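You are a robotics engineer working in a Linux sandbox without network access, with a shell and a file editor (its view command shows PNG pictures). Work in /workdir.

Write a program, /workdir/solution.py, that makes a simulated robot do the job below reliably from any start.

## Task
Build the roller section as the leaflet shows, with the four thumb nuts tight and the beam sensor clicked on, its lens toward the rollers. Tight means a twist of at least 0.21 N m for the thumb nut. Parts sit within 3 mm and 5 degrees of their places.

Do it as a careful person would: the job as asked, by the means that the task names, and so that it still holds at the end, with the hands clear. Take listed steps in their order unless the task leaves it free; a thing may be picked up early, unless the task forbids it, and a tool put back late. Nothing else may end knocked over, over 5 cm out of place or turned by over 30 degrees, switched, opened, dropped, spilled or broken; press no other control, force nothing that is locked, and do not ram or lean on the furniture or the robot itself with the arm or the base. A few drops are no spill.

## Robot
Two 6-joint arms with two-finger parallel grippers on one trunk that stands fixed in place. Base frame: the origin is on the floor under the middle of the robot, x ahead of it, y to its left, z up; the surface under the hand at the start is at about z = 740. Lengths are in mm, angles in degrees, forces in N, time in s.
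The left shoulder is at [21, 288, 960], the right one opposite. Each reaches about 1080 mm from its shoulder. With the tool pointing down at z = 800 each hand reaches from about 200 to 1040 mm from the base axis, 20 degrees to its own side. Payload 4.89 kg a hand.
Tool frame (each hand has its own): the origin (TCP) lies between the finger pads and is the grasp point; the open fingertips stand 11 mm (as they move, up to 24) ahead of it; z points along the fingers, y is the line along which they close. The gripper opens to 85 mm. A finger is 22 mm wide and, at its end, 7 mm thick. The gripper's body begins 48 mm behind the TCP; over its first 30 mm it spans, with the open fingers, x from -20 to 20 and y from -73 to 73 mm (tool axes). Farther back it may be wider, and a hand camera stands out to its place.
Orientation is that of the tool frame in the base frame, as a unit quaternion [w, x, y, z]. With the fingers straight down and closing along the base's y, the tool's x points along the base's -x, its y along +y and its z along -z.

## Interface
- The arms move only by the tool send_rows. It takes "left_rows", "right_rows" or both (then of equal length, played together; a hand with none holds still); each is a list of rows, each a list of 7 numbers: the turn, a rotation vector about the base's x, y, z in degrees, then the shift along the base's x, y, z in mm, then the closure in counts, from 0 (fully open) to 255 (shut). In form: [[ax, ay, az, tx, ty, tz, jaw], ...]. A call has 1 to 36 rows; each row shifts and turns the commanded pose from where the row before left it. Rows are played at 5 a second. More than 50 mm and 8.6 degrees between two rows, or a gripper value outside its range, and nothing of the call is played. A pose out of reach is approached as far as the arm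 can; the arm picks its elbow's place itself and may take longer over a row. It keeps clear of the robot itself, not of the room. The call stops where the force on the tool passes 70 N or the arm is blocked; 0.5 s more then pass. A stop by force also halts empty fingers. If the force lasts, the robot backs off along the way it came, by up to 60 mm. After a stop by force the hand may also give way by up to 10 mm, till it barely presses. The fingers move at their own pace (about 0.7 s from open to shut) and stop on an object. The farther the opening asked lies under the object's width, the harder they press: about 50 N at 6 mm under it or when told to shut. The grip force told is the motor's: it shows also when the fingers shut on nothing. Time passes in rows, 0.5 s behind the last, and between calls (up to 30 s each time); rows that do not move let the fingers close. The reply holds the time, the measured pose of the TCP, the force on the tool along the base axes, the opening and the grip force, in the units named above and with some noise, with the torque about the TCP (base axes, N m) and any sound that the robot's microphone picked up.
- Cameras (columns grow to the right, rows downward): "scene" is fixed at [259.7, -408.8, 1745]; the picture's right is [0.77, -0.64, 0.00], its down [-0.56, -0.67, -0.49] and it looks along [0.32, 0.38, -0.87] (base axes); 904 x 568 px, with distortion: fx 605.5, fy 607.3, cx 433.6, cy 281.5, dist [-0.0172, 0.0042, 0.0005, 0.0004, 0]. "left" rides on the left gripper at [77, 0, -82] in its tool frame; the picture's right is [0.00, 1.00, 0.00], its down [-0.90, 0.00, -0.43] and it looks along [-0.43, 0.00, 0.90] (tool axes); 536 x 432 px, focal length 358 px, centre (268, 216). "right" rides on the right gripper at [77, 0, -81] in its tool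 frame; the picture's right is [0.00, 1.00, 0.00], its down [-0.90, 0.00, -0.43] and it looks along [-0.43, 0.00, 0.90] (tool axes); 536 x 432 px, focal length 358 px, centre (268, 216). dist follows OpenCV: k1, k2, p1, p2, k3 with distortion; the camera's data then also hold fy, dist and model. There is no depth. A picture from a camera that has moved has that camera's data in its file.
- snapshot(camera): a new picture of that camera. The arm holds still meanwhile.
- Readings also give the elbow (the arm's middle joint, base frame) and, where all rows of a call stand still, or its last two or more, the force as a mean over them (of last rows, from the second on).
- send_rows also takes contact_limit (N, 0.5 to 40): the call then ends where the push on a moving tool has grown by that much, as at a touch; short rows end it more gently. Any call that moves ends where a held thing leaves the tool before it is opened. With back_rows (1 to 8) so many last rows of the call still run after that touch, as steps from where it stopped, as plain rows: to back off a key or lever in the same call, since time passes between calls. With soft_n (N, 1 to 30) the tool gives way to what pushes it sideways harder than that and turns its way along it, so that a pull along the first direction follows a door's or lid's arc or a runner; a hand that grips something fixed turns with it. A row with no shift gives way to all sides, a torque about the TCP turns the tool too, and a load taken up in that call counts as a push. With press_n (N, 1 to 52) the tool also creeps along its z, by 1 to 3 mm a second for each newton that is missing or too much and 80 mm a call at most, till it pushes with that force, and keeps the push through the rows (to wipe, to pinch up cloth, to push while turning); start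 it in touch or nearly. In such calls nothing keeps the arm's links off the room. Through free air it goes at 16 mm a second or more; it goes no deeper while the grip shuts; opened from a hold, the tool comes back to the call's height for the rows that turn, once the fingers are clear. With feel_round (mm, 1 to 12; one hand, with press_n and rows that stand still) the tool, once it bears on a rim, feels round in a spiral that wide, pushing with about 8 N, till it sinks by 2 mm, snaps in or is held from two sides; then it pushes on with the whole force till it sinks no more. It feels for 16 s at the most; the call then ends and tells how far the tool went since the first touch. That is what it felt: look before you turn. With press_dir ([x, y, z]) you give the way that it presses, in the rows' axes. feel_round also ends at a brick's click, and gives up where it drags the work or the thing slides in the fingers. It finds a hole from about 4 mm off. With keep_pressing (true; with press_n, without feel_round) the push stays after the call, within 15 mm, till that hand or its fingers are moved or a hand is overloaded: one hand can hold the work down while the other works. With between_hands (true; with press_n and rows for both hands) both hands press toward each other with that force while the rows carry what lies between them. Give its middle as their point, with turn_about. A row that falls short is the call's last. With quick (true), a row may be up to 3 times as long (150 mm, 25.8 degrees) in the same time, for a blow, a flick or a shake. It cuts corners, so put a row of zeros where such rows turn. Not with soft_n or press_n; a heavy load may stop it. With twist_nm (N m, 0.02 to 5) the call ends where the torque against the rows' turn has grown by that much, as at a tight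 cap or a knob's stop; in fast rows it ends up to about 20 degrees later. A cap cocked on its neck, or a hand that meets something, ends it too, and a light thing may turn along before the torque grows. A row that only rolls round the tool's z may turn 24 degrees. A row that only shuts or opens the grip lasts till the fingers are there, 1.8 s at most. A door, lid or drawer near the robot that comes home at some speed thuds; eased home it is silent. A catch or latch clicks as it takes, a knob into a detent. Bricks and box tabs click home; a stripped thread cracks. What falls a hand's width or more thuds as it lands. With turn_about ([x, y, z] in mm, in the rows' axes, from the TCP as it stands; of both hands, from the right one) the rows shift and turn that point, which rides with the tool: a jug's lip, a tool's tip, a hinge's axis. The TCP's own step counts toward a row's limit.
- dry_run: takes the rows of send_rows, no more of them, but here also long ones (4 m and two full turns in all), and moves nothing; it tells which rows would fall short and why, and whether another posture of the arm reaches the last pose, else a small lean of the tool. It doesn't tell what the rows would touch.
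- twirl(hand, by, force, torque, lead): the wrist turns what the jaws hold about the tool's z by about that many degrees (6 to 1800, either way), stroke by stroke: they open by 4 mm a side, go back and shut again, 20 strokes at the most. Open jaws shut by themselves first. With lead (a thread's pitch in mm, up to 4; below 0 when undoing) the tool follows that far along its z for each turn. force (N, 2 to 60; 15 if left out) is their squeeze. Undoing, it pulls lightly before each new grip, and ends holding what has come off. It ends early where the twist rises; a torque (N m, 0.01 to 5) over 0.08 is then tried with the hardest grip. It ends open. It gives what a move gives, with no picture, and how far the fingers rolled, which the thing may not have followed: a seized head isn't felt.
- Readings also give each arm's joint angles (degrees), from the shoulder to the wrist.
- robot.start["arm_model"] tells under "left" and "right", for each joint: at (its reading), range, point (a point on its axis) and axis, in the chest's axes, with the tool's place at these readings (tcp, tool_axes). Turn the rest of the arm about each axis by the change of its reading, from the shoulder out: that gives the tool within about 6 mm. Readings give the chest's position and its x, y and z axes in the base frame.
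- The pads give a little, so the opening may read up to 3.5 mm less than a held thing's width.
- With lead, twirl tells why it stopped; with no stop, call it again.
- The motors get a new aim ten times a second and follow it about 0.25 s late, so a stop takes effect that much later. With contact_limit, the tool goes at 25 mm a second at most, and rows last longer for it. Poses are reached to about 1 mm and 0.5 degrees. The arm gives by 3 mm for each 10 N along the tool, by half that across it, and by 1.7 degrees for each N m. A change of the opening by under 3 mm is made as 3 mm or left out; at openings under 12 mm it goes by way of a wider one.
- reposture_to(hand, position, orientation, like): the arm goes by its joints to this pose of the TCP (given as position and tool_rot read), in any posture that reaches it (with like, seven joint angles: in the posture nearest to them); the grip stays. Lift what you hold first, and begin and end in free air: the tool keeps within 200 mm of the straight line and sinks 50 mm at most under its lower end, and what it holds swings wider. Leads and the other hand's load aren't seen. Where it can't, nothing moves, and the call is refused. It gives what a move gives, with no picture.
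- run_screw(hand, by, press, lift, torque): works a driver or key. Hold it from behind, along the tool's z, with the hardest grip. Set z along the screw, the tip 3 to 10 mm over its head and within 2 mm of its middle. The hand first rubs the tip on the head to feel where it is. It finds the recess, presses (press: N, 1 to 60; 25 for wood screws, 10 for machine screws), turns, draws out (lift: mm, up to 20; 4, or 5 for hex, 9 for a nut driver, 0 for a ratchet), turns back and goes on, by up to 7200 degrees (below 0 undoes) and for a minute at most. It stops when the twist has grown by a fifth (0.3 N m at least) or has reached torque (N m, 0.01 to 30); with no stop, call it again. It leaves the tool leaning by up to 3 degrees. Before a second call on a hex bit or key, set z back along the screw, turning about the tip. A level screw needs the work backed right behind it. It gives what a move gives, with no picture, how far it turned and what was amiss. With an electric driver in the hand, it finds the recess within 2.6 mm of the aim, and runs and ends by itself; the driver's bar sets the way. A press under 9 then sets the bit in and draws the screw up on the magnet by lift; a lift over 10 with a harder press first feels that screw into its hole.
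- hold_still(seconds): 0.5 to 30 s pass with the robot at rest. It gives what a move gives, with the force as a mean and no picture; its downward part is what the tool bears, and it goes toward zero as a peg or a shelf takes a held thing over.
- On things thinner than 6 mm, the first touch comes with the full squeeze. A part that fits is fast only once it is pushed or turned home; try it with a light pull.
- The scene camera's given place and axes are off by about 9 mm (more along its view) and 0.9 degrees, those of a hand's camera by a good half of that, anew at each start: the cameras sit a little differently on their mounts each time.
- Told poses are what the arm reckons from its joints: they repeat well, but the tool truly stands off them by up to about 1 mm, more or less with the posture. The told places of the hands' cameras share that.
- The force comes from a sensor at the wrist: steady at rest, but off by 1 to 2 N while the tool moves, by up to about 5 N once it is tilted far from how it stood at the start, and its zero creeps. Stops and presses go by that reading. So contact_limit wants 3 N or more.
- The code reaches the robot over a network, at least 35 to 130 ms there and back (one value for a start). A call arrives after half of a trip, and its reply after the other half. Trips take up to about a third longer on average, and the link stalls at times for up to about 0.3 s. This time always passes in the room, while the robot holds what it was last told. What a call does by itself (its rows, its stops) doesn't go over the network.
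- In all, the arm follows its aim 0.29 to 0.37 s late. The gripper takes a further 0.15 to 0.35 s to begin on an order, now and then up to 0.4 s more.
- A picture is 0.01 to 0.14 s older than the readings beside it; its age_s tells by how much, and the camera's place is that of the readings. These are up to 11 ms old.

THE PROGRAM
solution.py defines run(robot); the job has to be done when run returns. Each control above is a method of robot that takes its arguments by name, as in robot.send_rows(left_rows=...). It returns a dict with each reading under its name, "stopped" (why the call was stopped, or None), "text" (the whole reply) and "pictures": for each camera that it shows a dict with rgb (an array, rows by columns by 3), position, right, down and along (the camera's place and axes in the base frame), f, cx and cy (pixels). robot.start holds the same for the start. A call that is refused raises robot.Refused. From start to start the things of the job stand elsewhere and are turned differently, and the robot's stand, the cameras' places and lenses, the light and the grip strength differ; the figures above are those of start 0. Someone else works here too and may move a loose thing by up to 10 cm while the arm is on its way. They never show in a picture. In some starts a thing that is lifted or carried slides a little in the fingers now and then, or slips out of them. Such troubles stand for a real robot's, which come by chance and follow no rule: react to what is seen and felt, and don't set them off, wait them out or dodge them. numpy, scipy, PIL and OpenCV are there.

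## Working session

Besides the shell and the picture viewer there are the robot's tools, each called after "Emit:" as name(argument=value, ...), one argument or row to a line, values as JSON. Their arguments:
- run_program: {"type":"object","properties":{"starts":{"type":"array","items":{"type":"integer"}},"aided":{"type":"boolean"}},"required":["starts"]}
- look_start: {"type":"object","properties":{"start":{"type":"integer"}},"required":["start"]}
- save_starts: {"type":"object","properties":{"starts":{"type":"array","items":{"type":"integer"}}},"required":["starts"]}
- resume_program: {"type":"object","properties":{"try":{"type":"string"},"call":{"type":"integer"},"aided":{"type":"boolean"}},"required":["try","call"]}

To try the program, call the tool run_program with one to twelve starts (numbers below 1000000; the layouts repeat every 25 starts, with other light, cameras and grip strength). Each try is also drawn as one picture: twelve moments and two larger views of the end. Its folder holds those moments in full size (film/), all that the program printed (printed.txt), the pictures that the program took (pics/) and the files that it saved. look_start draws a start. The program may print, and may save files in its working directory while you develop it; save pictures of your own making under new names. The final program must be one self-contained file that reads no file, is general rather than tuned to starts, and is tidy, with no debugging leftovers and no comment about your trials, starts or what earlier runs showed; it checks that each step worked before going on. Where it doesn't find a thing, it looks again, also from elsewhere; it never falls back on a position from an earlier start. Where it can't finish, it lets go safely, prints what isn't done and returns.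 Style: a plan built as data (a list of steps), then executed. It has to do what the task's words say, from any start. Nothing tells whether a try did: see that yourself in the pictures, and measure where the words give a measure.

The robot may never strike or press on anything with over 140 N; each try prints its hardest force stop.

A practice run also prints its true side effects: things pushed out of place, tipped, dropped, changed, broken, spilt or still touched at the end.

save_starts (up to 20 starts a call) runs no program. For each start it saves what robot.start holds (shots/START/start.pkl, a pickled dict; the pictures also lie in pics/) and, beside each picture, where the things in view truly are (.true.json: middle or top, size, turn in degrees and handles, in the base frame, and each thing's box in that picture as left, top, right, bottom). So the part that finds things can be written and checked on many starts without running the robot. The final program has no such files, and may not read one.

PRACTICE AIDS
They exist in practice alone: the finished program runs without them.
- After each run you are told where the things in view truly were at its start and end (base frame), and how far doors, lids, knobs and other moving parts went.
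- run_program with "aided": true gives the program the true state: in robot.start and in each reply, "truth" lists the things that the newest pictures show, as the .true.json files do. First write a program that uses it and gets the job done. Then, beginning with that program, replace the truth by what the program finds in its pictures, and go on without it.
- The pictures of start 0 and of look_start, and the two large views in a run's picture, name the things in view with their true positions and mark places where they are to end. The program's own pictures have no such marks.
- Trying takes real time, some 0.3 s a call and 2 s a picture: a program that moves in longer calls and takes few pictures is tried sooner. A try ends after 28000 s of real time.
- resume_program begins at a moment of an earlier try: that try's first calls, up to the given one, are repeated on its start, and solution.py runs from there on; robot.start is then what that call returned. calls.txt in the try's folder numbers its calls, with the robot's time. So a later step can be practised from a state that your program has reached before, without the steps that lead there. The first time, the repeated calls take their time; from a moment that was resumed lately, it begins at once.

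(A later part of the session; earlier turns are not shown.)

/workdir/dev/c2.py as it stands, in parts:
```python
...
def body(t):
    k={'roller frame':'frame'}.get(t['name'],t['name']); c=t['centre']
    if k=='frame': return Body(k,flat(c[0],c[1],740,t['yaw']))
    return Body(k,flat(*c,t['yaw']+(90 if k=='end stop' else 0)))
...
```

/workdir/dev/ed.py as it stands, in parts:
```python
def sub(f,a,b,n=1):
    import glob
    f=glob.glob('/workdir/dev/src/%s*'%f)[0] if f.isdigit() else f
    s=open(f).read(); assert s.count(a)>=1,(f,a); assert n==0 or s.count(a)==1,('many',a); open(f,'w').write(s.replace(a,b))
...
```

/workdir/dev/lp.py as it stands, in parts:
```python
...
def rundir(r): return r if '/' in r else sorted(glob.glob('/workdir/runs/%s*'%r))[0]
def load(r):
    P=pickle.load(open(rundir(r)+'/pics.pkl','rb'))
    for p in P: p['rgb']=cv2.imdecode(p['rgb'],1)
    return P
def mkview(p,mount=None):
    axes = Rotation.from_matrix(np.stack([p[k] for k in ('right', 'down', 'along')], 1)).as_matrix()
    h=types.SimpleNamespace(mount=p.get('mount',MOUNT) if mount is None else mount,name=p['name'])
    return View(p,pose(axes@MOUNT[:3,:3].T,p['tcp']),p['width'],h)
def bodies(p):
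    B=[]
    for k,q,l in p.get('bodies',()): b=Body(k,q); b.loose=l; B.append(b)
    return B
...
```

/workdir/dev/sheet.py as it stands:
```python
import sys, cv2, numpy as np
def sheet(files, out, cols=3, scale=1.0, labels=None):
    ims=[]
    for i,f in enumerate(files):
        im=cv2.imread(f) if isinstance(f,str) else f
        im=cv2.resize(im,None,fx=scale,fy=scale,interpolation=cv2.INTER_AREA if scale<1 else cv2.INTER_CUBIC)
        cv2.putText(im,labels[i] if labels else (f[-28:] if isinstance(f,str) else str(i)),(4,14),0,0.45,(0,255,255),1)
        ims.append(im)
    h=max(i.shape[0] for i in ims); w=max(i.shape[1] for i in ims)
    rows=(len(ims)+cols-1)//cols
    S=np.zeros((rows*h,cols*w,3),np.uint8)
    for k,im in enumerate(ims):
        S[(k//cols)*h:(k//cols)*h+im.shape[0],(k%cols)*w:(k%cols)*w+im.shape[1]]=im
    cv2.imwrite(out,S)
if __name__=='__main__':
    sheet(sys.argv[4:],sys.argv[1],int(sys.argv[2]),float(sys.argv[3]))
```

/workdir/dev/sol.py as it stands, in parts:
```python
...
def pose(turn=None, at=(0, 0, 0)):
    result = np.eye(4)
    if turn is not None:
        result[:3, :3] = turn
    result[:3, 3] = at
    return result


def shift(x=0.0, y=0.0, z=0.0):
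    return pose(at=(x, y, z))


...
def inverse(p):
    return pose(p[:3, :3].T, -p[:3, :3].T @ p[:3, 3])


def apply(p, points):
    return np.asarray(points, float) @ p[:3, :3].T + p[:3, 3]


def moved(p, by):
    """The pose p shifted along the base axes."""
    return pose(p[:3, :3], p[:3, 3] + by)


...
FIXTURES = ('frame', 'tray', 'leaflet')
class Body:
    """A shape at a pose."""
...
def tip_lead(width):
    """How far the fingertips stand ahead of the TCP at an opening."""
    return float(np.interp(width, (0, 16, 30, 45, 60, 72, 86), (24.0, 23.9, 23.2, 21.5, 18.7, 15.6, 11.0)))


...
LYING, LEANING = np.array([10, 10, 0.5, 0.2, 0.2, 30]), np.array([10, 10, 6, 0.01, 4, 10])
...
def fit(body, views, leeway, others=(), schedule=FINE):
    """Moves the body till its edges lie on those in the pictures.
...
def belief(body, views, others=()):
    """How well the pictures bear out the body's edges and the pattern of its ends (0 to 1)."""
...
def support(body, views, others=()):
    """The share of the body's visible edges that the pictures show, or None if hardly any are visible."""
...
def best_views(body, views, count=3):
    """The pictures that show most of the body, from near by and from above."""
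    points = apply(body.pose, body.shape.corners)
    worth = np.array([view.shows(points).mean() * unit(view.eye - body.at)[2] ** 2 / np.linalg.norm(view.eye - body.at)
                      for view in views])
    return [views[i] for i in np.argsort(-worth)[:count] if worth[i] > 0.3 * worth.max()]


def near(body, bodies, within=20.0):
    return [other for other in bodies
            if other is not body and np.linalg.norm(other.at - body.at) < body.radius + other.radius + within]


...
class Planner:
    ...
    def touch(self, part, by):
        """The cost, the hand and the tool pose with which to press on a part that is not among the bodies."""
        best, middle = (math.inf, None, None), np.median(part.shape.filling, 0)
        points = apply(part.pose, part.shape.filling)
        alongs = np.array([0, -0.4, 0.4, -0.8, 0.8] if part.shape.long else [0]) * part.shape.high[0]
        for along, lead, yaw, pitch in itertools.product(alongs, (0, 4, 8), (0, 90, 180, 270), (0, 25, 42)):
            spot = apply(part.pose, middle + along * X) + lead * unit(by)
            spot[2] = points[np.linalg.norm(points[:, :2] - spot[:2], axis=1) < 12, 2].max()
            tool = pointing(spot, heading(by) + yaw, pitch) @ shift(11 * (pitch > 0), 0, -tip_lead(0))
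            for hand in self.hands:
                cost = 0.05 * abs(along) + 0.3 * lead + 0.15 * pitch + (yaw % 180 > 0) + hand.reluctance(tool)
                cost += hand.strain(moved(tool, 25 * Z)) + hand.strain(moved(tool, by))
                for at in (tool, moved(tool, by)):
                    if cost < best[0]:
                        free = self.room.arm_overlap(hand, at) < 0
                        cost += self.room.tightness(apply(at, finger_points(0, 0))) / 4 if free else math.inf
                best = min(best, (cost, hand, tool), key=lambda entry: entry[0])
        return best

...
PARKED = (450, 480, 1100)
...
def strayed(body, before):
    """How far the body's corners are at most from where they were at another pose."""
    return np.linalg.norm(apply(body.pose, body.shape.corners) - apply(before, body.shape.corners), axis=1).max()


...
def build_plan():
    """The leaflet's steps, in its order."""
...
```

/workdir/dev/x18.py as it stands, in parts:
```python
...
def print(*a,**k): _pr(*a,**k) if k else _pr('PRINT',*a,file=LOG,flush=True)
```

```bash
cd /workdir/dev; cat src/80_job.py; cat dbg.py; cat x18.py; cat build.py; cat rp.py
```

```text
# ------------------------------------------------------------------------------------ the job

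# A step does something with a part of a kind, whose seat is given in the frame's axes.
Step = namedtuple('Step', 'title action kind seat finish')
ATTEMPTS, MOST_MOVES, BRAKE_SLOT = 7, 10, 6


def carry(cell, move, step=None):
    """Makes one move: to the seat of a step, or else to a free spot of the bench.

    After any trouble the part is laid down, if it is still held, and has to be found anew.
    """
    origin = move.part.pose
    try:
        if isinstance(move, Drag):
            drag(cell, move)
        elif take(cell, move):
            cell.link.sounds = ''
            if isinstance(move.place, Relay):
                move, origin = pass_on(cell, move), None
                set_down(cell, move, origin)
            else:
                put(cell, move, step and step.seat)
                if step:
                    step.finish(cell, move)
                    cell.seat(move.part)
                else:
                    let_go(move)
    except Trouble:
        cell.forget(move.part)
        if isinstance(move, Move) and holds(move):
            set_down(cell, move, origin)
        raise


def set_down(cell, move, origin):
    """Lays a held part on a free spot, or else back where it came from."""
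    cell.use(move.hand)
    offer = cell.planner().without(move.part).stage_offer(move.part.kind)
    _, goal, place = offer(move.hand, [grasp is move.grasp for grasp in grasps_of(move.part.kind)].index(True))
    if not place and origin is None:
        raise Trouble(f'there is no room to put the {move.part.kind} down')
    move = move._replace(goal=goal, place=place) if place else move._replace(goal=origin, place=move.pick)
    put(cell, move)
    let_go(move)


def parts_for(cell, step):
    """The loose parts that may serve a step; of these, any that lie on the frame come first."""
    parts = cell.loose(step.kind)
    if not parts:
        raise Trouble(f'no loose {step.kind} is to be seen')
    if step.kind == 'beam sensor':
        lens = parts[0].pose[:3, 1]
        orient(parts[0], cell.look_at(parts[0], heading(lens) + np.array([200, 20]), 10) if abs(lens[2]) < 0.5 else [])
    return list(filter(cell.over_frame, parts)) or parts


def sits_in(cell, part, step):
    """Whether a part that counts as loose has in fact come to rest in the step's seat."""
    miss = inverse(cell.frame.pose @ step.seat) @ part.pose
    if step.finish is click_on and not (miss[0, 0] > 0.99 and 'snap' in cell.link.sounds):
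        return False
    aligned = miss[2, 2] > 0.998 and (not part.shape.long or abs(miss[0, 0]) > 0.9997)
    return aligned and np.linalg.norm(miss[:2, 3]) < 2.5 and -2 < miss[2, 3] < ENTRIES[step.kind].rest + 2


def fit_part(cell, step, _):
    """Brings a part to the step's seat, by way of the bench if it needs another grasp or more room."""
    for _ in range(MOST_MOVES):
        parts, goal, planner = parts_for(cell, step), cell.frame.pose @ step.seat, cell.planner()
        for part in parts:
            if sits_in(cell, part, step):
                return cell.seat(part)
        strays = (part for part in cell.loose(*PARTS) if part not in parts and cell.over_frame(part))
        move = cheapest(map(planner.aside_move, strays)) or planner.next_move(parts, goal)
        if not move:
            raise Trouble(f'no grasp brings a {step.kind} to its place')
        carry(cell, move, step if move.goal is goal else None)
        if not move.part.loose:
            return
    raise Trouble(f'the {step.kind} takes too many moves')


def fetch_early(cell, step, coming):
    """Brings a part out from behind the frame now, if the parts that go on before it would wall it in."""
    before = itertools.takewhile(lambda other: other.kind != step.kind, (s for s in coming if s.action is fit_part))
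    later = cell.planner([Body(other.kind, cell.frame.pose @ other.seat) for other in before])
    parts, goal = cell.loose(step.kind), cell.frame.pose @ step.seat
    move = later.first_move(parts, goal) if parts else None
    if parts and not (move and move.pick.cost < 6):
        move = cell.planner().first_move(parts, goal, later) or cell.planner().relay_move(parts)
        if move:
            carry(cell, move)


def tighten(cell, step, coming):
    """Tightens the nut in the step's seat. After any trouble it has to be found, and maybe put on, anew."""
    if not cell.seated_at(step.seat):
        fit_part(cell, step, coming)
    nut = cell.seated_at(step.seat)
    try:
        run_down(cell, nut, step.seat)
    except Trouble:
        cell.forget(nut)
        raise


def build_plan():
    """The leaflet's steps, in its order."""
    def fitting(title, kind, x, y, z, yaw=0, finish=lay_in):
        return Step(title, fit_part, kind, flat(x, y, z, yaw), finish)

    sides = (('far', SIDE_Y), ('near', -SIDE_Y))
    nuts = [fitting(f'{side} {end} thumb nut', 'thumb nut', x, y, 90)
            for side, y in sides for end, x in (('left', -STUD_X), ('right', STUD_X))]
    stop = fitting('end stop', 'end stop', STOP_X, 0, 43.5, 90)
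    sensor = fitting('beam sensor', 'beam sensor', PEG_X, SIDE_Y, 66, 180, click_on)
    return [
        *(fitting(f'lane roller in slot {slot}', 'lane roller', x, 0, 36, 90)
          for slot, x in enumerate(SLOTS, 1) if slot != BRAKE_SLOT),
        fitting(f'brake roller in slot {BRAKE_SLOT}', 'brake roller', SLOTS[BRAKE_SLOT - 1], 0, 36, 90),
        *(step._replace(title=f'{step.title} within reach', action=fetch_early) for step in (stop, sensor)),
        *(fitting(f'{side} keeper bar', 'keeper bar', 0, y, 50) for side, y in sides),
        *(fitting(f'{side} guide rail', 'guide rail', 0, y, 68) for side, y in sides),
        *(step for nut in nuts for step in (nut, nut._replace(title=f'{nut.title} tight', action=tighten))),
        stop,
        sensor,
    ]


def get_clear(hand):
    """Lowers onto the bench what the hand may still hold, lets go and rises."""
    if hand.jaw == 255 and hand.width > 3:
        hand.lower(TABLE + 20, 5)
    if hand.tool[2, 3] < TABLE + 200:
        hand.grip(hand.width + 8)
        hand.rise(45)


def carry_out(cell, step, coming):
    """Tries a step, and after any trouble looks the bench over and tries again. Tells whether it is done."""
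    for attempt in range(ATTEMPTS):
        try:
            if attempt:
                for hand in cell.hands:
                    get_clear(hand)
            if attempt or cell.top is None:
                cell.survey()
            step.action(cell, step, coming)
            return True
        except Trouble as trouble:
            print(f'{step.title}: {trouble}')
    return False


def run(robot):
    cell, plan = Cell(robot), build_plan()
    while plan and carry_out(cell, plan[0], plan[1:]):
        plan.pop(0)
    print('Not done: ' + ', '.join(step.title for step in plan) if plan else 'The roller section is built.')
    for hand in cell.hands:
        try:
            get_clear(hand)
            cell.park(hand)
        except Trouble as trouble:
            print(f'The {hand.name} hand is not parked: {trouble}')


import pickle,time,traceback
np.set_printoptions(precision=2, suppress=True, linewidth=200)
LOG=open('log.txt','w'); PICS=[]; NCALL=[0]; CELL=[]
def say(*a): print(*a,file=LOG,flush=True)
_call=Link.call
def call(self,control,**k):
    r=_call(self,control,**k); NCALL[0]+=1
    if control=='snapshot':
        h=k['camera']; p=dict(r['pictures'][h]); p['name']=h; p['truth']=r.get('truth'); p['rgb']=cv2.imencode('.jpg',p['rgb'],[1,96,cv2.IMWRITE_JPEG_SAMPLING_FACTOR,cv2.IMWRITE_JPEG_SAMPLING_FACTOR_444])[1]
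        p['tcp']=np.array(self.readings[h+'_position']); p['width']=self.readings[h+'_grip_width']
        if CELL and CELL[0].frame: p['bodies']=[(b.kind,b.pose,b.loose) for b in CELL[0].bodies]; p['mount']=CELL[0].hands[h=='right'].mount
        say('  #%d snap'%NCALL[0],len(PICS),h); PICS.append(p)
    else:
        h=k.get('hand') or ('left' if 'left_rows' in k else 'right')
        rows=k.get(h+'_rows'); o={a:b for a,b in k.items() if not a.endswith('_rows') and a not in('hand','turn_about')}
        extra=[l[:200] for l in r['text'].split('\n') if not l.startswith(('left','right','chest','time_s','joints allow'))]
        say('  #%d'%NCALL[0],h[0],len(rows or ()),np.array(rows)[:,:6].sum(0).round(1) if rows else '',o or '','->',r[h+'_position'],'t',r['time_s'],'F',r[h+'_contact_force'],'T',r[h+'_ft_torque'],'w',r[h+'_grip_width'],*extra)
    return r
Link.call=call
def wrap(name,before=None,after=None):
    f=globals()[name]
    def g(*a,**k):
        s=before(*a,**k) if before else None
        try: r=f(*a,**k)
        except Trouble as t: say('!',name,t); raise
        finally:
            if after: after(s,locals().get('r'),*a,**k)
        return r
    globals()[name]=g
def gd(g): return '%d/%d'%(-(g.tool@shift(z=20))[0,3],round(math.degrees(math.atan2(g.tool[0,2],-g.tool[2,2]))))
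def _c(cell,m,seat=None):
    if isinstance(m,Drag): return say('DRAG #%d'%NCALL[0],m.part.kind,m.part.at.round(),'by',m.by.round(),m.hand.name,'tool',m.tool[:3,3].round(),m.tool[:3,2],'cost%.0f'%m.cost)
    t=m.part.pose@m.pick.twin@m.grasp.tool
    if isinstance(m.place,Relay): return say('RELAY #%d'%NCALL[0],m.part.kind,m.part.at.round(),'up',m.part.pose[2,:3],m.hand.name,gd(m.grasp),'->',gd(m.place.grasp),'cost%.0f pk%.1f'%(m.cost,m.pick.cost))
    say('MOVE #%d t%.0f'%(NCALL[0],cell.hands[0].link.readings['time_s']),m.part.kind,m.part.at.round(),'->',m.goal[:3,3].round(),'seat' if seat else 'STAGE up %s %s'%(m.part.pose[2,:3].round(1),m.goal[2,:3].round(1)),m.hand.name,gd(m.grasp),'roll%.0f cost%.0f pk%.1f o%d pl%.1f o%d'%(math.degrees(math.asin(t[2,1])),m.cost,m.pick.cost,m.pick.opening,m.place.cost,m.place.opening))
wrap('carry',_c)
wrap('confirm',lambda p,v,k:p.pose,lambda s,r,p,v,k:(len(v)==1 or p.trust<BELIEVED) and say(' sight',p.kind[:5],offset(s,p.pose),'%.2f'%p.trust))
wrap('sight_in_hand',None,lambda s,r,m,v:say(' inhand',offset(inverse(m.grasp.tool),m.hand.held),'%.2f'%m.part.trust,r))
wrap('find_anywhere',lambda *a:time.process_time(),lambda s,r,v,k,kn:say(' anywhere',k,len(v),*['| %s %s %.2f'%(b.at.round(),b.pose[2,:3].round(1),b.trust) for b in (r or [])[:2]],'%.0fs'%(time.process_time()-s)))
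wrap('set_down',lambda *a:say(' SET DOWN'))
wrap('sight_frame',lambda c,v,p:c.frame.pose,lambda s,r,c,v,p:say(' frame',offset(s,c.frame.pose),r))
_lw=Hand.lower
def lower(h,*a,**k): f=h.load; r=_lw(h,*a,**k); say(' lower %.1f'%r,h.load-f); return r
Hand.lower=lower
wrap('draw_back',lambda *a:say(' DRAW BACK'))
_wg=Hand.wiggle
def wiggle(h,r,s=0): _wg(h,r,s); say(' wiggle',r,s,h.load)
Hand.wiggle=wiggle
wrap('turn_once',lambda s,a:NCALL[0],lambda n,r,s,a:r and (r[1] or NCALL[0]-n>4) and say(' turn',np.array(r),NCALL[0]-n))
wrap('lies_there',None,lambda s,r,c,p,v:say(' lies',len(v),r,'%.2f'%p.trust))
wrap('best_stroke',None,lambda s,r,*a:r and say(' stroke #%d'%NCALL[0],r.hand.name,gd(r.grasp),r.span,'%.1f'%r.cost))
wrap('orient',lambda b,v:b.pose,lambda s,r,b,v:say(' orient',len(v),offset(s,b.pose)[3:],'%.2f'%lens_evidence(b.pose,v)))
_set=Hand.settle
def settle(self,*a): n=NCALL[0]; r=_set(self,*a); say(' settle %.2f in %d'%(r,NCALL[0]-n)); return r
Hand.settle=settle
_ci=Cell.__init__
def ci(self,r): _ci(self,r); CELL.append(self)
Cell.__init__=ci
STATES={}; RESUME=None
_bp=build_plan
def build_plan():
    plan=_bp()
    return plan[RESUME['i']:] if RESUME else plan
_fp=fit_part
def fit_part(cell,step,rest):
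    i=[s.title for s in _bp()].index(step.title)
    STATES[NCALL[0]]=pickle.dumps(dict(i=i,n=NCALL[0],frame=cell.frame.pose,others=[(b.kind,b.pose,b.loose,cell.seats.get(b)) for b in cell.others],top=cell.top,hands=[(h.mount,h.jaw) for h in cell.hands],model=cell.hands[0].link.robot.start['arm_model']))
    say('STEP #%d'%NCALL[0],step.title); return _fp(cell,step,rest)
_sv=Cell.survey
def survey(c):
    if RESUME and c.frame is None:
        c.frame=Body('frame',RESUME['frame']); c.top=RESUME['top']; NCALL[0]=RESUME['n']
        for k,q,l,s in RESUME['others']:
            b=Body(k,q); b.loose=l; c.others.append(b)
            if s is not None: c.seats[b]=s
        for h,(m,j) in zip(c.hands,RESUME['hands']): h.mount,h.jaw=m,j
    else:
        _sv(c); say('FOUND #%d'%NCALL[0],'short',list(filter(c.missing,PARTS)),'frame',c.frame.at,round(heading(c.frame.pose[:3,0]),2),'low',[(b.kind[:5],float('%.2f'%b.trust)) for b in c.others if b.trust<.45 and b.loose])
Cell.survey=survey
_run=run
def run(robot):
    t=time.time()
    if RESUME: robot.start.setdefault('arm_model',RESUME['model'])
    try: _run(robot)
    except Exception: say(traceback.format_exc()); print(traceback.format_exc()[-400:])
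    finally:
        say('END real %.0f cpu %.0f'%(time.time()-t,time.process_time()),time.ctime(t),'MB',__import__('resource').getrusage(0).ru_maxrss//1024); pickle.dump(PICS,open('pics.pkl','wb')); pickle.dump(STATES,open('states.pkl','wb'))

# forced drops inside the normal run
import random
DROP={'plan':None,'now':False,'nut':False}
ATTEMPTS=5
_tr=Cell.travel
def travel(cell,hand,goal,load=None):
    if not(load and DROP['now'] and load.kind==DROP['now']): return _tr(cell,hand,goal,load)
    DROP['now']=False; DROP['nut']=load.kind=='thumb nut'; rows=[]
    hand.go=lambda *goals,**k: rows.extend(hand.rows_through(goals))
    _tr(cell,hand,goal,load); del hand.go
    n=max(0,min(len(rows)-2,random.choice([1,3,4,5,6,7,8,9,10,11,12,14,17])))
    R=[[*map(float,r),255] for r in rows[:n+3]]
    for r in R[max(0,n-1):]: r[6]=int(255*(1-(hand.width+6)/85.3))
    hand.link.call('send_rows',**{hand.name+'_rows':R}); hand.grip(0)
    say('DROPPED',load.kind,'row',n,'of',len(rows),'at',hand.tool[:3,3].round())
    raise Trouble('forced drop')
Cell.travel=travel
_co=carry_out
def carry_out(cell,step,coming):
    if DROP['plan'] is None:
        random.seed(int(cell.link.readings['right_position'][0]*10)+SEED)
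        fits=[s for s in _bp() if s.action is fit_part]; DROP['plan']=[]
        for kind,count in KINDS:
            DROP['plan']+=random.sample([s.title for s in fits if s.kind==kind],count)
    if step.action is tighten and not DROP['nut']: return True
    DROP['nut']=False
    DROP['now']=step.title in DROP['plan'] and step.kind
    t=cell.link.readings['time_s']; ok=_co(cell,step,coming)
    if step.title in DROP['plan'] or not ok: say('RESULT',step.title,ok,'%.0fs'%(cell.link.readings['time_s']-t))
    return True
SEED=1
KINDS=(('lane roller',1),('keeper bar',1),('guide rail',1),('thumb nut',2),('end stop',1),('beam sensor',1))
_pr=print
def print(*a,**k): _pr(*a,**k) if k else _pr('PRINT',*a,file=LOG,flush=True)
import glob,sys,os
here=os.path.dirname(os.path.abspath(__file__))
def source(upto=99):
    return ''.join(open(f).read() for f in sorted(glob.glob(here+'/src/*.py')) if int(os.path.basename(f)[:2])<=upto)
if __name__=='__main__':
    open(here+'/sol.py','w').write(source())
    open(here+'/../solution.py','w').write(source()+''.join(open(here+'/'+f).read() for f in sys.argv[1:]))
"""offline replay helpers: a cell from a logged state"""
from lp import *
def cell_at(run,n):
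    S=pickle.load(open(rundir(run)+'/states.pkl','rb')); st=pickle.loads(S[n])
    class Rb: pass
    rb=Rb(); rb.start=pickle.load(open('/workdir/shots/%d/start.pkl'%(int(rundir(run).split('start')[1])%25),'rb')); rb.start['arm_model']=st['model']
    c=Cell(rb); c.frame=Body('frame',st['frame']); c.top=st['top']
    for k,q,l,s in st['others']:
        b=Body(k,q); b.loose=l; c.others.append(b)
        if s is not None: c.seats[b]=s
    for h,(m,j) in zip(c.hands,st['hands']): h.mount,h.jaw=m,j
    return c,build_plan()[st['i']]
def gd(g): return '%d/%d'%(-(g.tool@shift(z=20))[0,3],round(math.degrees(math.atan2(g.tool[0,2],-g.tool[2,2]))))
def md(m):
    if not m: return 'none'
    if isinstance(m,Drag): return 'drag %s by %s cost %.0f'%(m.part.kind,m.by.round(),m.cost)
    return '%s %s -> %s %s %s cost %.0f pk %.1f'%(m.part.kind,m.part.at.round(),m.goal[:3,3].round(),m.hand.name,gd(m.grasp),m.cost,m.pick.cost)
```

```bash
cd /workdir/dev; cat lp.py; cat ed.py; cat smoke.py; cat p2.py; cat ee.sh; cat lg; ls /workdir/runs | tail -12; cp -r src src_v4
```

```text
"""offline helpers for debug runs: load pics.pkl, rebuild views, overlay"""
import sys,pickle,types,glob
sys.path.insert(0,'/workdir/dev')
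from build import source
exec(source())
from sheet import sheet
np.set_printoptions(precision=2, suppress=True, linewidth=200)
def rundir(r): return r if '/' in r else sorted(glob.glob('/workdir/runs/%s*'%r))[0]
def load(r):
    P=pickle.load(open(rundir(r)+'/pics.pkl','rb'))
    for p in P: p['rgb']=cv2.imdecode(p['rgb'],1)
    return P
def mkview(p,mount=None):
    axes = Rotation.from_matrix(np.stack([p[k] for k in ('right', 'down', 'along')], 1)).as_matrix()
    h=types.SimpleNamespace(mount=p.get('mount',MOUNT) if mount is None else mount,name=p['name'])
    return View(p,pose(axes@MOUNT[:3,:3].T,p['tcp']),p['width'],h)
def bodies(p):
    B=[]
    for k,q,l in p.get('bodies',()): b=Body(k,q); b.loose=l; B.append(b)
    return B
def draw(v,bs,others=(),sc=2,gamma=.7,crop=None):
    im=((v.rgb[:,:,::-1]/255.)**gamma*255).astype(np.uint8)
    im=cv2.resize(im,None,fx=sc,fy=sc,interpolation=cv2.INTER_CUBIC)
    for b,col in zip(bs,itertools.cycle([(0,0,255),(0,255,0),(255,0,255),(0,255,255)])):
        e=Edges(v,b,[o for o in others if o is not b])
        for p in e.pixels: cv2.circle(im,tuple(((p+.5)*sc*16-8).astype(int)),14,col,-1,cv2.LINE_AA,4)
    if crop is not None:
        x,y,h=crop; im=cv2.copyMakeBorder(im,900,900,900,900,0)[int((y-h)*sc)+900:int((y-h)*sc)+900+int(2*h*sc),int((x-h)*sc)+900:int((x-h)*sc)+900+int(2*h*sc)]
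    return im
def show(ims,cols=2,labels=None): sheet(ims,'/workdir/view/a.png',cols,1,labels or ['']*99)
if __name__=='__main__':
    P=load(sys.argv[1]); I=eval(sys.argv[2]); sc=float(sys.argv[4]) if len(sys.argv)>4 else .7
    show([cv2.resize(((P[i]['rgb'][:,:,::-1]/255)**.75*255).astype(np.uint8),None,fx=sc,fy=sc,interpolation=cv2.INTER_AREA if sc<1 else cv2.INTER_CUBIC) for i in I],int(sys.argv[3]) if len(sys.argv)>3 else 3,[str(i) for i in I])
def sub(f,a,b,n=1):
    import glob
    f=glob.glob('/workdir/dev/src/%s*'%f)[0] if f.isdigit() else f
    s=open(f).read(); assert s.count(a)>=1,(f,a); assert n==0 or s.count(a)==1,('many',a); open(f,'w').write(s.replace(a,b))
def between(f,a,b,new):
    """replace from the start of a up to (not including) b"""
    import glob
    f=glob.glob('/workdir/dev/src/%s*'%f)[0] if f.isdigit() else f
    s=open(f).read(); i=s.index(a); j=s.index(b,i+1) if b else len(s); open(f,'w').write(s[:i]+new+s[j:])
"""runs the built solution against a dumb robot for some calls, to catch slips in the debug layers"""
import pickle,os,runpy,copy,numpy as np
os.makedirs('/tmp/smoke',exist_ok=True); os.chdir('/tmp/smoke')
class Enough(BaseException): pass
class Robot:
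    class Refused(Exception): pass
    start=pickle.load(open('/workdir/shots/0/start.pkl','rb')); n=0
    def reply(self,**k):
        self.n+=1
        if self.n>12: raise Enough
        r=dict(self.start); r['stopped']=None; r['text']='x'; return r
    send_rows=snapshot=reply
try: runpy.run_path('/workdir/solution.py')['run'](Robot())
except Enough: print('smoke ok')
"""planner on fallen parts"""
from p1 import *
import random
def chain(H,B,bench,part,goal):
    out=[]
    for it in range(8):
        pl=Planner(H,B,bench); m=pl.next_move([part],goal)
        if not m: return out+['NONE']
        if isinstance(m,Drag): out.append('drag%.0f'%m.cost); part.pose=m.goal
        elif isinstance(m.place,Relay):
            r=m.place; i=[g is r.grasp for g in grasps_of(part.kind)].index(True)
            c,g,pl_=pl.without(part).stage_offer(part.kind)(r.hand,i)
            out.append('relay%.0f'%m.cost)
            if g is None: return out+['NOSTAGE']
            part.pose=g
        else:
            out.append('%s%.0f/%.0f'%('seat' if m.goal is goal else 'stage' if m.part is part else 'clear',m.cost,m.pick.cost)); m.part.pose=m.goal
            if m.goal is goal: return out
    return out+['LOOP']
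RESTS={'thumb nut':[turn(X,180),turn(X,90)],'guide rail':rolled(90,-90,180,0),'end stop':rolled(90,-90),'lane roller':rolled(0),'keeper bar':rolled(0),'beam sensor':[turn(X,90),turn(X,180),turn(Y,90),turn(Y,-90)]}
kind=sys.argv[1]; random.seed(int(sys.argv[3]))
for n in range(int(sys.argv[2])):
    s=random.randrange(20); H,B=world(s); F=B[0].pose
    idx=random.choice([i for i,(k,_) in enumerate(SEATS) if k==kind])
    for k,seat in SEATS[:idx]:
        c=[b for b in B if b.kind==k and b.loose]
        if c: c[0].pose=F@seat; c[0].loose=False
    part=[b for b in B if b.kind==kind and b.loose][0]; goal=F@SEATS[idx][1]
    hs=np.full((BENCH[1]-BENCH[0]).astype(int),TABLE,np.float32)
    for b in B:
        if b is not part: b.draw_top(hs,BENCH[0])
    while 1:
        t=random.random(); p=part.at*(1-t)+goal[:3,3]*t+np.random.RandomState(random.randrange(9999)).normal(0,30,3)
        y0=heading(part.pose[:3,0]); dy=(heading(goal[:3,0])-y0+90)%180-90
        rest=random.choice(RESTS[kind]); q=settled(kind,flat(p[0],p[1],TABLE,y0+t*dy+random.gauss(0,10) if part.shape.long else random.uniform(0,360)),rest,hs)
        pts=apply(q.pose,np.vstack([q.shape.filling,q.shape.corners])); c=(pts[:,:2]-BENCH[0]).round().astype(int); touch=pts[pts[:,2]-hs[c[:,0],c[:,1]]<1.5]
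        if len(touch)>2 and (touch[:,:2].min(0)<q.at[:2]+3).all() and (touch[:,:2].max(0)>q.at[:2]-3).all() and abs(q.pose[2,0])<.4+(not q.shape.long): break
    part.pose=q.pose; t0=time.time(); d=apply(inverse(F),part.at).round(); up=part.pose[2,:3].round(1)
    print(s,kind[:5],d,up,*chain(H,B,TOPS[s],part,goal),'%.0fs'%(time.time()-t0),flush=True)
export OMP_NUM_THREADS=1 OPENBLAS_NUM_THREADS=1; python3 e5.py "range(13)" > /tmp/a.txt & python3 e5.py "range(13,25)" > /tmp/b.txt; wait; cat /tmp/a.txt /tmp/b.txt
#!/bin/bash
# lg RUN [from-pattern] : the short log
d=$(ls -d /workdir/runs/$1* | head -1); if [ -n "$2" ]; then awk "/$2/{p=1} p" $d/log.txt; else cat $d/log.txt; fi | grep -v '^  #' | cut -c1-190
031_start18
031_start2
031_start6
031_start9
032_start0
032_start1
032_start14
032_start15
032_start18
032_start2
032_start6
032_start9
```

```bash
cd /workdir/dev; cat > fx1.py <<'EOF'
from ed import *
# best views by edge points
sub('35',"    points = apply(body.pose, body.shape.corners)\n    worth","    points = apply(body.pose, body.shape.dots[::len(body.shape.dots) // 100 + 1, :3])\n    worth")
sub('50',"shift(11 * (pitch > 0), 0, -tip_lead(0))","shift(-11 * (pitch > 0), 0, -tip_lead(0))")
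EOF
python3 fx1.py
cat > s1.py <<'EOF'
"""scores of seated parts and of empty seats in survey views"""
from lp import *
import collections
R=collections.defaultdict(list)
for run in sys.argv[1:]:
    P=load(run); i=0; n=0
    while i<len(P)-10:
        if 'bodies' in P[i] and P[i]['name']=='left' and np.linalg.norm(P[i]['tcp']-PARKED)<10 and P[i+9]['name']=='right' and P[i+9]['tcp'][2]>1090:
            V=[mkview(p) for p in P[i:i+10]]; B=bodies(P[min(i+10,len(P)-1)]); F=B[0].pose
            fr=Body('frame',F); fit(fr,best_views(fr,V,4),LYING,[b for b in B[1:] if not b.loose and b.kind not in FIXTURES]); d=fr.pose@inverse(F)
            for b in B:
                if not b.loose and b.kind not in('tray','leaflet'): b.pose=d@b.pose
            F=fr.pose
            for st in build_plan():
                if st.action is not fit_part: continue
                at=F@st.seat
                own=[b for b in B if not b.loose and b.kind==st.kind and np.linalg.norm(b.at-at[:3,3])<10]
                part=own[0] if own else Body(st.kind,at)
                seen=Body(part.kind,part.pose); others=near(part,B); views=best_views(part,V)
                fit(seen,views,(2,2,1,.01,.5,.5),others); s=support(seen,views,others); bl=belief(seen,views,others)
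                nk=sum(b.kind in('keeper bar','guide rail') and not b.loose for b in B)
                R[st.kind,bool(own),min(nk,4)//2 if own else 0].append((s if s is not None else -1,bl,strayed(seen,part.pose),run,i,st.title))
            i+=10
        else: i+=1
for k in sorted(R):
    a=np.array([r[:3] for r in R[k]]); q=[0,5,50,95,100]
    print(k,len(a),'sup',np.percentile(a[:,0],q),'bel',np.percentile(a[:,1],q),'str',np.percentile(a[:,2],[50,95,100]))
    if k[1] and k[0].endswith('roller'): print('    ',[(round(r[0],2),*r[3:]) for r in sorted(R[k])[:3]])
EOF
export OMP_NUM_THREADS=1 OPENBLAS_NUM_THREADS=1; (time python3 s1.py 032_start0 032_start14 032_start15 > /tmp/a.txt) 2>&1 | grep real & python3 s1.py 032_start2 032_start6 032_start18 > /tmp/b.txt; wait; cat /tmp/a.txt /tmp/b.txt
```

```text
real	0m52.542s
('beam sensor', False, 0) 39 sup [0.13 0.13 0.16 0.2  0.22] bel [0.03 0.04 0.07 0.1  0.12] str [0.35 0.61 0.86]
('brake roller', False, 0) 10 sup [0.03 0.03 0.06 0.23 0.28] bel [-0.02 -0.02  0.02  0.07  0.08] str [0.96 1.31 1.44]
('brake roller', True, 0) 3 sup [0.75 0.77 0.95 0.95 0.95] bel [0.56 0.57 0.66 0.69 0.7 ] str [1.15 1.26 1.27]
     [(0.75, '032_start14', 85, 'brake roller in slot 6'), (0.95, '032_start15', 104, 'brake roller in slot 6'), (0.95, '032_start0', 101, 'brake roller in slot 6')]
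('brake roller', True, 1) 3 sup [0.78 0.78 0.79 0.94 0.95] bel [0.69 0.7  0.78 0.81 0.82] str [1.39 1.64 1.67]
     [(0.78, '032_start14', 107, 'brake roller in slot 6'), (0.79, '032_start15', 125, 'brake roller in slot 6'), (0.95, '032_start0', 126, 'brake roller in slot 6')]
('brake roller', True, 2) 23 sup [0.71 0.72 0.95 0.97 0.98] bel [0.65 0.65 0.81 0.83 0.83] str [1.18 1.73 1.8 ]
     [(0.71, '032_start14', 198, 'brake roller in slot 6'), (0.72, '032_start14', 233, 'brake roller in slot 6'), (0.73, '032_start14', 268, 'brake roller in slot 6')]
('end stop', False, 0) 29 sup [0.14 0.16 0.22 0.36 0.36] bel [0.11 0.11 0.16 0.22 0.23] str [0.91 1.58 1.66]
('end stop', True, 2) 10 sup [0.72 0.72 0.79 0.87 0.89] bel [0.54 0.55 0.61 0.63 0.64] str [1.08 1.33 1.38]
('guide rail', False, 0) 32 sup [0.09 0.1  0.2  0.4  0.53] bel [-0.01  0.    0.08  0.19  0.25] str [0.94 1.55 1.73]
('guide rail', True, 2) 46 sup [0.94 0.95 0.97 0.99 0.99] bel [0.69 0.7  0.75 0.82 0.84] str [1.06 1.33 1.51]
('keeper bar', False, 0) 25 sup [0.08 0.09 0.45 0.64 0.67] bel [-0.06 -0.05  0.11  0.3   0.3 ] str [0.86 2.6  2.71]
('keeper bar', True, 0) 1 sup [0.89 0.89 0.89 0.89 0.89] bel [0.74 0.74 0.74 0.74 0.74] str [0.71 0.71 0.71]
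('keeper bar', True, 1) 6 sup [0.87 0.88 0.95 0.99 0.99] bel [0.74 0.74 0.76 0.82 0.82] str [0.86 0.94 0.95]
('keeper bar', True, 2) 46 sup [0.68 0.73 0.85 0.9  0.93] bel [0.46 0.48 0.6  0.77 0.81] str [0.84 1.47 1.62]
('lane roller', False, 0) 47 sup [0.03 0.03 0.11 0.32 0.38] bel [-0.04 -0.03  0.05  0.13  0.27] str [1.04 1.93 3.21]
('lane roller', True, 0) 51 sup [0.17 0.49 0.69 0.85 0.86] bel [0.04 0.34 0.52 0.61 0.63] str [0.92 1.33 1.6 ]
     [(0.17, '032_start15', 104, 'lane roller in slot 5'), (0.19, '032_start15', 86, 'lane roller in slot 5'), (0.45, '032_start15', 104, 'lane roller in slot 2')]
('lane roller', True, 1) 20 sup [0.12 0.33 0.66 0.84 0.86] bel [0.01 0.13 0.6  0.69 0.75] str [1.05 1.74 2.56]
     [(0.12, '032_start15', 125, 'lane roller in slot 5'), (0.34, '032_start15', 125, 'lane roller in slot 3'), (0.45, '032_start15', 125, 'lane roller in slot 4')]
('lane roller', True, 2) 155 sup [0.15 0.19 0.62 0.8  0.89] bel [-0.04  0.02  0.58  0.71  0.79] str [0.98 1.59 2.76]
     [(0.15, '032_start15', 294, 'lane roller in slot 5'), (0.15, '032_start15', 252, 'lane roller in slot 5'), (0.15, '032_start15', 149, 'lane roller in slot 5')]
('thumb nut', False, 0) 88 sup [0.08 0.11 0.24 0.39 0.47] bel [-0.01  0.03  0.12  0.23  0.28] str [0.48 0.87 1.2 ]
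('thumb nut', True, 2) 68 sup [0.79 0.8  0.85 0.88 0.91] bel [0.63 0.66 0.72 0.78 0.78] str [0.63 1.07 1.19]
('beam sensor', False, 0) 42 sup [0.11 0.12 0.17 0.21 0.22] bel [0.01 0.02 0.08 0.12 0.13] str [0.52 0.96 1.03]
('brake roller', False, 0) 7 sup [0.04 0.04 0.05 0.05 0.06] bel [0.01 0.01 0.03 0.05 0.06] str [1.19 1.63 1.68]
('brake roller', True, 0) 5 sup [0.67 0.67 0.81 0.92 0.94] bel [0.53 0.54 0.59 0.65 0.66] str [1.13 1.52 1.52]
     [(0.67, '032_start2', 57, 'brake roller in slot 6'), (0.69, '032_start2', 75, 'brake roller in slot 6'), (0.81, '032_start6', 60, 'brake roller in slot 6')]
('brake roller', True, 1) 4 sup [0.69 0.69 0.71 0.75 0.76] bel [0.49 0.51 0.62 0.64 0.64] str [1.14 1.34 1.35]
     [(0.69, '032_start2', 118, 'brake roller in slot 6'), (0.7, '032_start18', 142, 'brake roller in slot 6'), (0.73, '032_start2', 104, 'brake roller in slot 6')]
('brake roller', True, 2) 26 sup [0.69 0.7  0.83 0.93 0.93] bel [0.69 0.69 0.74 0.78 0.79] str [1.06 1.66 2.13]
     [(0.69, '032_start2', 138, 'brake roller in slot 6'), (0.7, '032_start2', 189, 'brake roller in slot 6'), (0.71, '032_start2', 599, 'brake roller in slot 6')]
('end stop', False, 0) 41 sup [0.11 0.12 0.18 0.37 0.37] bel [0.07 0.08 0.11 0.2  0.21] str [0.85 1.37 1.47]
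('end stop', True, 2) 1 sup [0.7 0.7 0.7 0.7 0.7] bel [0.5 0.5 0.5 0.5 0.5] str [2.17 2.17 2.17]
('guide rail', False, 0) 30 sup [0.1  0.13 0.23 0.36 0.38] bel [0.05 0.06 0.11 0.17 0.21] str [1.03 2.32 2.65]
('guide rail', True, 1) 2 sup [0.94 0.94 0.95 0.95 0.95] bel [0.73 0.73 0.74 0.75 0.75] str [1.16 1.31 1.32]
('guide rail', True, 2) 52 sup [0.8  0.88 0.94 0.98 0.99] bel [0.66 0.67 0.74 0.81 0.82] str [0.88 1.58 1.86]
('keeper bar', False, 0) 21 sup [0.07 0.09 0.48 0.67 0.67] bel [-0.06 -0.05  0.26  0.34  0.35] str [1.12 2.13 2.15]
('keeper bar', True, 0) 3 sup [0.85 0.86 0.91 0.94 0.94] bel [0.7  0.7  0.73 0.74 0.74] str [0.86 1.1  1.13]
('keeper bar', True, 1) 8 sup [0.63 0.64 0.92 0.99 0.99] bel [0.41 0.43 0.72 0.85 0.85] str [0.72 1.24 1.43]
('keeper bar', True, 2) 52 sup [0.59 0.65 0.74 0.92 0.92] bel [0.3  0.41 0.59 0.81 0.83] str [0.78 1.47 1.58]
('lane roller', False, 0) 22 sup [0.03 0.03 0.09 0.31 0.31] bel [-0.03 -0.02  0.07  0.12  0.14] str [0.87 2.59 2.69]
('lane roller', True, 0) 62 sup [0.33 0.43 0.65 0.81 0.84] bel [0.33 0.4  0.49 0.59 0.62] str [0.96 1.83 1.89]
     [(0.33, '032_start6', 60, 'lane roller in slot 2'), (0.35, '032_start6', 100, 'lane roller in slot 2'), (0.4, '032_start6', 100, 'lane roller in slot 3')]
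('lane roller', True, 1) 28 sup [0.28 0.37 0.57 0.74 0.75] bel [0.16 0.21 0.5  0.63 0.64] str [0.99 1.65 1.96]
     [(0.28, '032_start6', 118, 'lane roller in slot 2'), (0.37, '032_start2', 118, 'lane roller in slot 7'), (0.37, '032_start6', 118, 'lane roller in slot 3')]
('lane roller', True, 2) 182 sup [0.17 0.28 0.55 0.73 0.78] bel [0.19 0.41 0.53 0.64 0.66] str [0.96 1.88 2.23]
     [(0.17, '032_start2', 334, 'lane roller in slot 8'), (0.21, '032_start2', 443, 'lane roller in slot 8'), (0.22, '032_start2', 527, 'lane roller in slot 8')]
('thumb nut', False, 0) 86 sup [0.06 0.12 0.23 0.41 0.5 ] bel [-0.    0.04  0.11  0.2   0.25] str [0.5  1.09 1.2 ]
('thumb nut', True, 2) 82 sup [0.64 0.66 0.82 0.87 0.89] bel [0.58 0.61 0.71 0.8  0.81] str [0.6  0.91 1.13]
```

```bash
cd /workdir/dev; cat > s2.py <<'EOF'
"""belief vs support on the pictures after letting go"""
from lp import *
import collections,re
R=collections.defaultdict(list)
for run in sys.argv[1:]:
    P=load(run); L=open(rundir(run)+'/log.txt').read().split('\n'); snaps=[]; step=None; tight=False
    for l in L:
        m=re.match(r'  #\d+ snap (\d+)',l)
        if m: snaps.append(int(m[1]))
        if l.startswith('STEP'): step=[s for s in build_plan() if s.title==l.split(' ',2)[2]][0]; tight=False
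        if l.startswith(' stroke'): tight=True
        if l.startswith(' lies'):
            n=int(l.split()[1])
            if not n: continue
            V=[mkview(P[i]) for i in snaps[-n:]]; B=bodies(P[snaps[-1]]); at=B[0].pose@step.seat
            c=[b for b in B if b.kind==step.kind and np.linalg.norm(b.at-at[:3,3])<10]
            if not c: continue
            part=c[0]; others=near(part,B); seen=Body(part.kind,part.pose); own=best_views(part,V)
            fit(seen,own,(2,2,1,.01,.5,.5),others)
            R[part.kind,tight,n>1].append((support(seen,own,others) or 0,belief(seen,own,others),strayed(seen,part.pose),run,snaps[-1]))
            if tight:
                seen=Body(part.kind,moved(part.pose,5.5*Z)); p0=seen.pose; fit(seen,own,(2,2,1,.01,.5,.5),others)
                R['wrong height',True,n>1].append((support(seen,own,others) or 0,belief(seen,own,others),strayed(seen,p0),run,snaps[-1]))
for k in sorted(R):
    a=np.array([r[:3] for r in R[k]]); q=[0,10,50,100]
    print(k,len(a),'sup',np.percentile(a[:,0],q),'bel',np.percentile(a[:,1],q),'str',np.percentile(a[:,2],[0,50,100]),min(R[k],key=lambda r:r[1])[3:])
EOF
export OMP_NUM_THREADS=1 OPENBLAS_NUM_THREADS=1; python3 s2.py 032_start0 032_start14 032_start15 032_start1 032_start9 032_start2 032_start6 032_start18 030_start5 030_start18
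```

```text
('beam sensor', False, False) 8 sup [0.87 0.87 0.92 0.94] bel [0.76 0.77 0.81 0.85] str [0.19 0.6  1.14] ('032_start2', 624)
('brake roller', False, False) 10 sup [0.89 0.9  0.95 0.97] bel [0.61 0.63 0.69 0.73] str [0.28 0.57 0.82] ('032_start2', 55)
('end stop', False, False) 8 sup [0.84 0.85 0.93 0.97] bel [0.67 0.67 0.74 0.81] str [0.21 0.6  0.86] ('030_start18', 94)
('guide rail', False, False) 20 sup [0.98 0.99 1.   1.  ] bel [0.   0.   0.18 0.71] str [0.46 0.77 1.21] ('032_start0', 141)
('keeper bar', False, False) 20 sup [0.8  0.89 0.95 1.  ] bel [0.13 0.17 0.48 0.84] str [0.37 0.8  2.  ] ('032_start15', 123)
('lane roller', False, False) 69 sup [0.   0.67 0.79 0.96] bel [0.   0.52 0.61 0.72] str [0.   0.7  1.13] ('032_start9', 81)
('lane roller', False, True) 1 sup [0.67 0.67 0.67 0.67] bel [0.5 0.5 0.5 0.5] str [1.59 1.59 1.59] ('032_start6', 46)
('thumb nut', False, False) 40 sup [0.55 0.7  0.88 0.92] bel [0.46 0.66 0.79 0.83] str [0.14 0.45 0.87] ('030_start5', 85)
('thumb nut', True, False) 24 sup [0.75 0.85 0.87 0.91] bel [0.67 0.73 0.75 0.8 ] str [0.21 0.43 0.69] ('032_start15', 205)
('wrong height', True, False) 24 sup [0.25 0.32 0.37 0.48] bel [0.15 0.21 0.27 0.39] str [0.22 0.41 0.62] ('032_start15', 205)
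```

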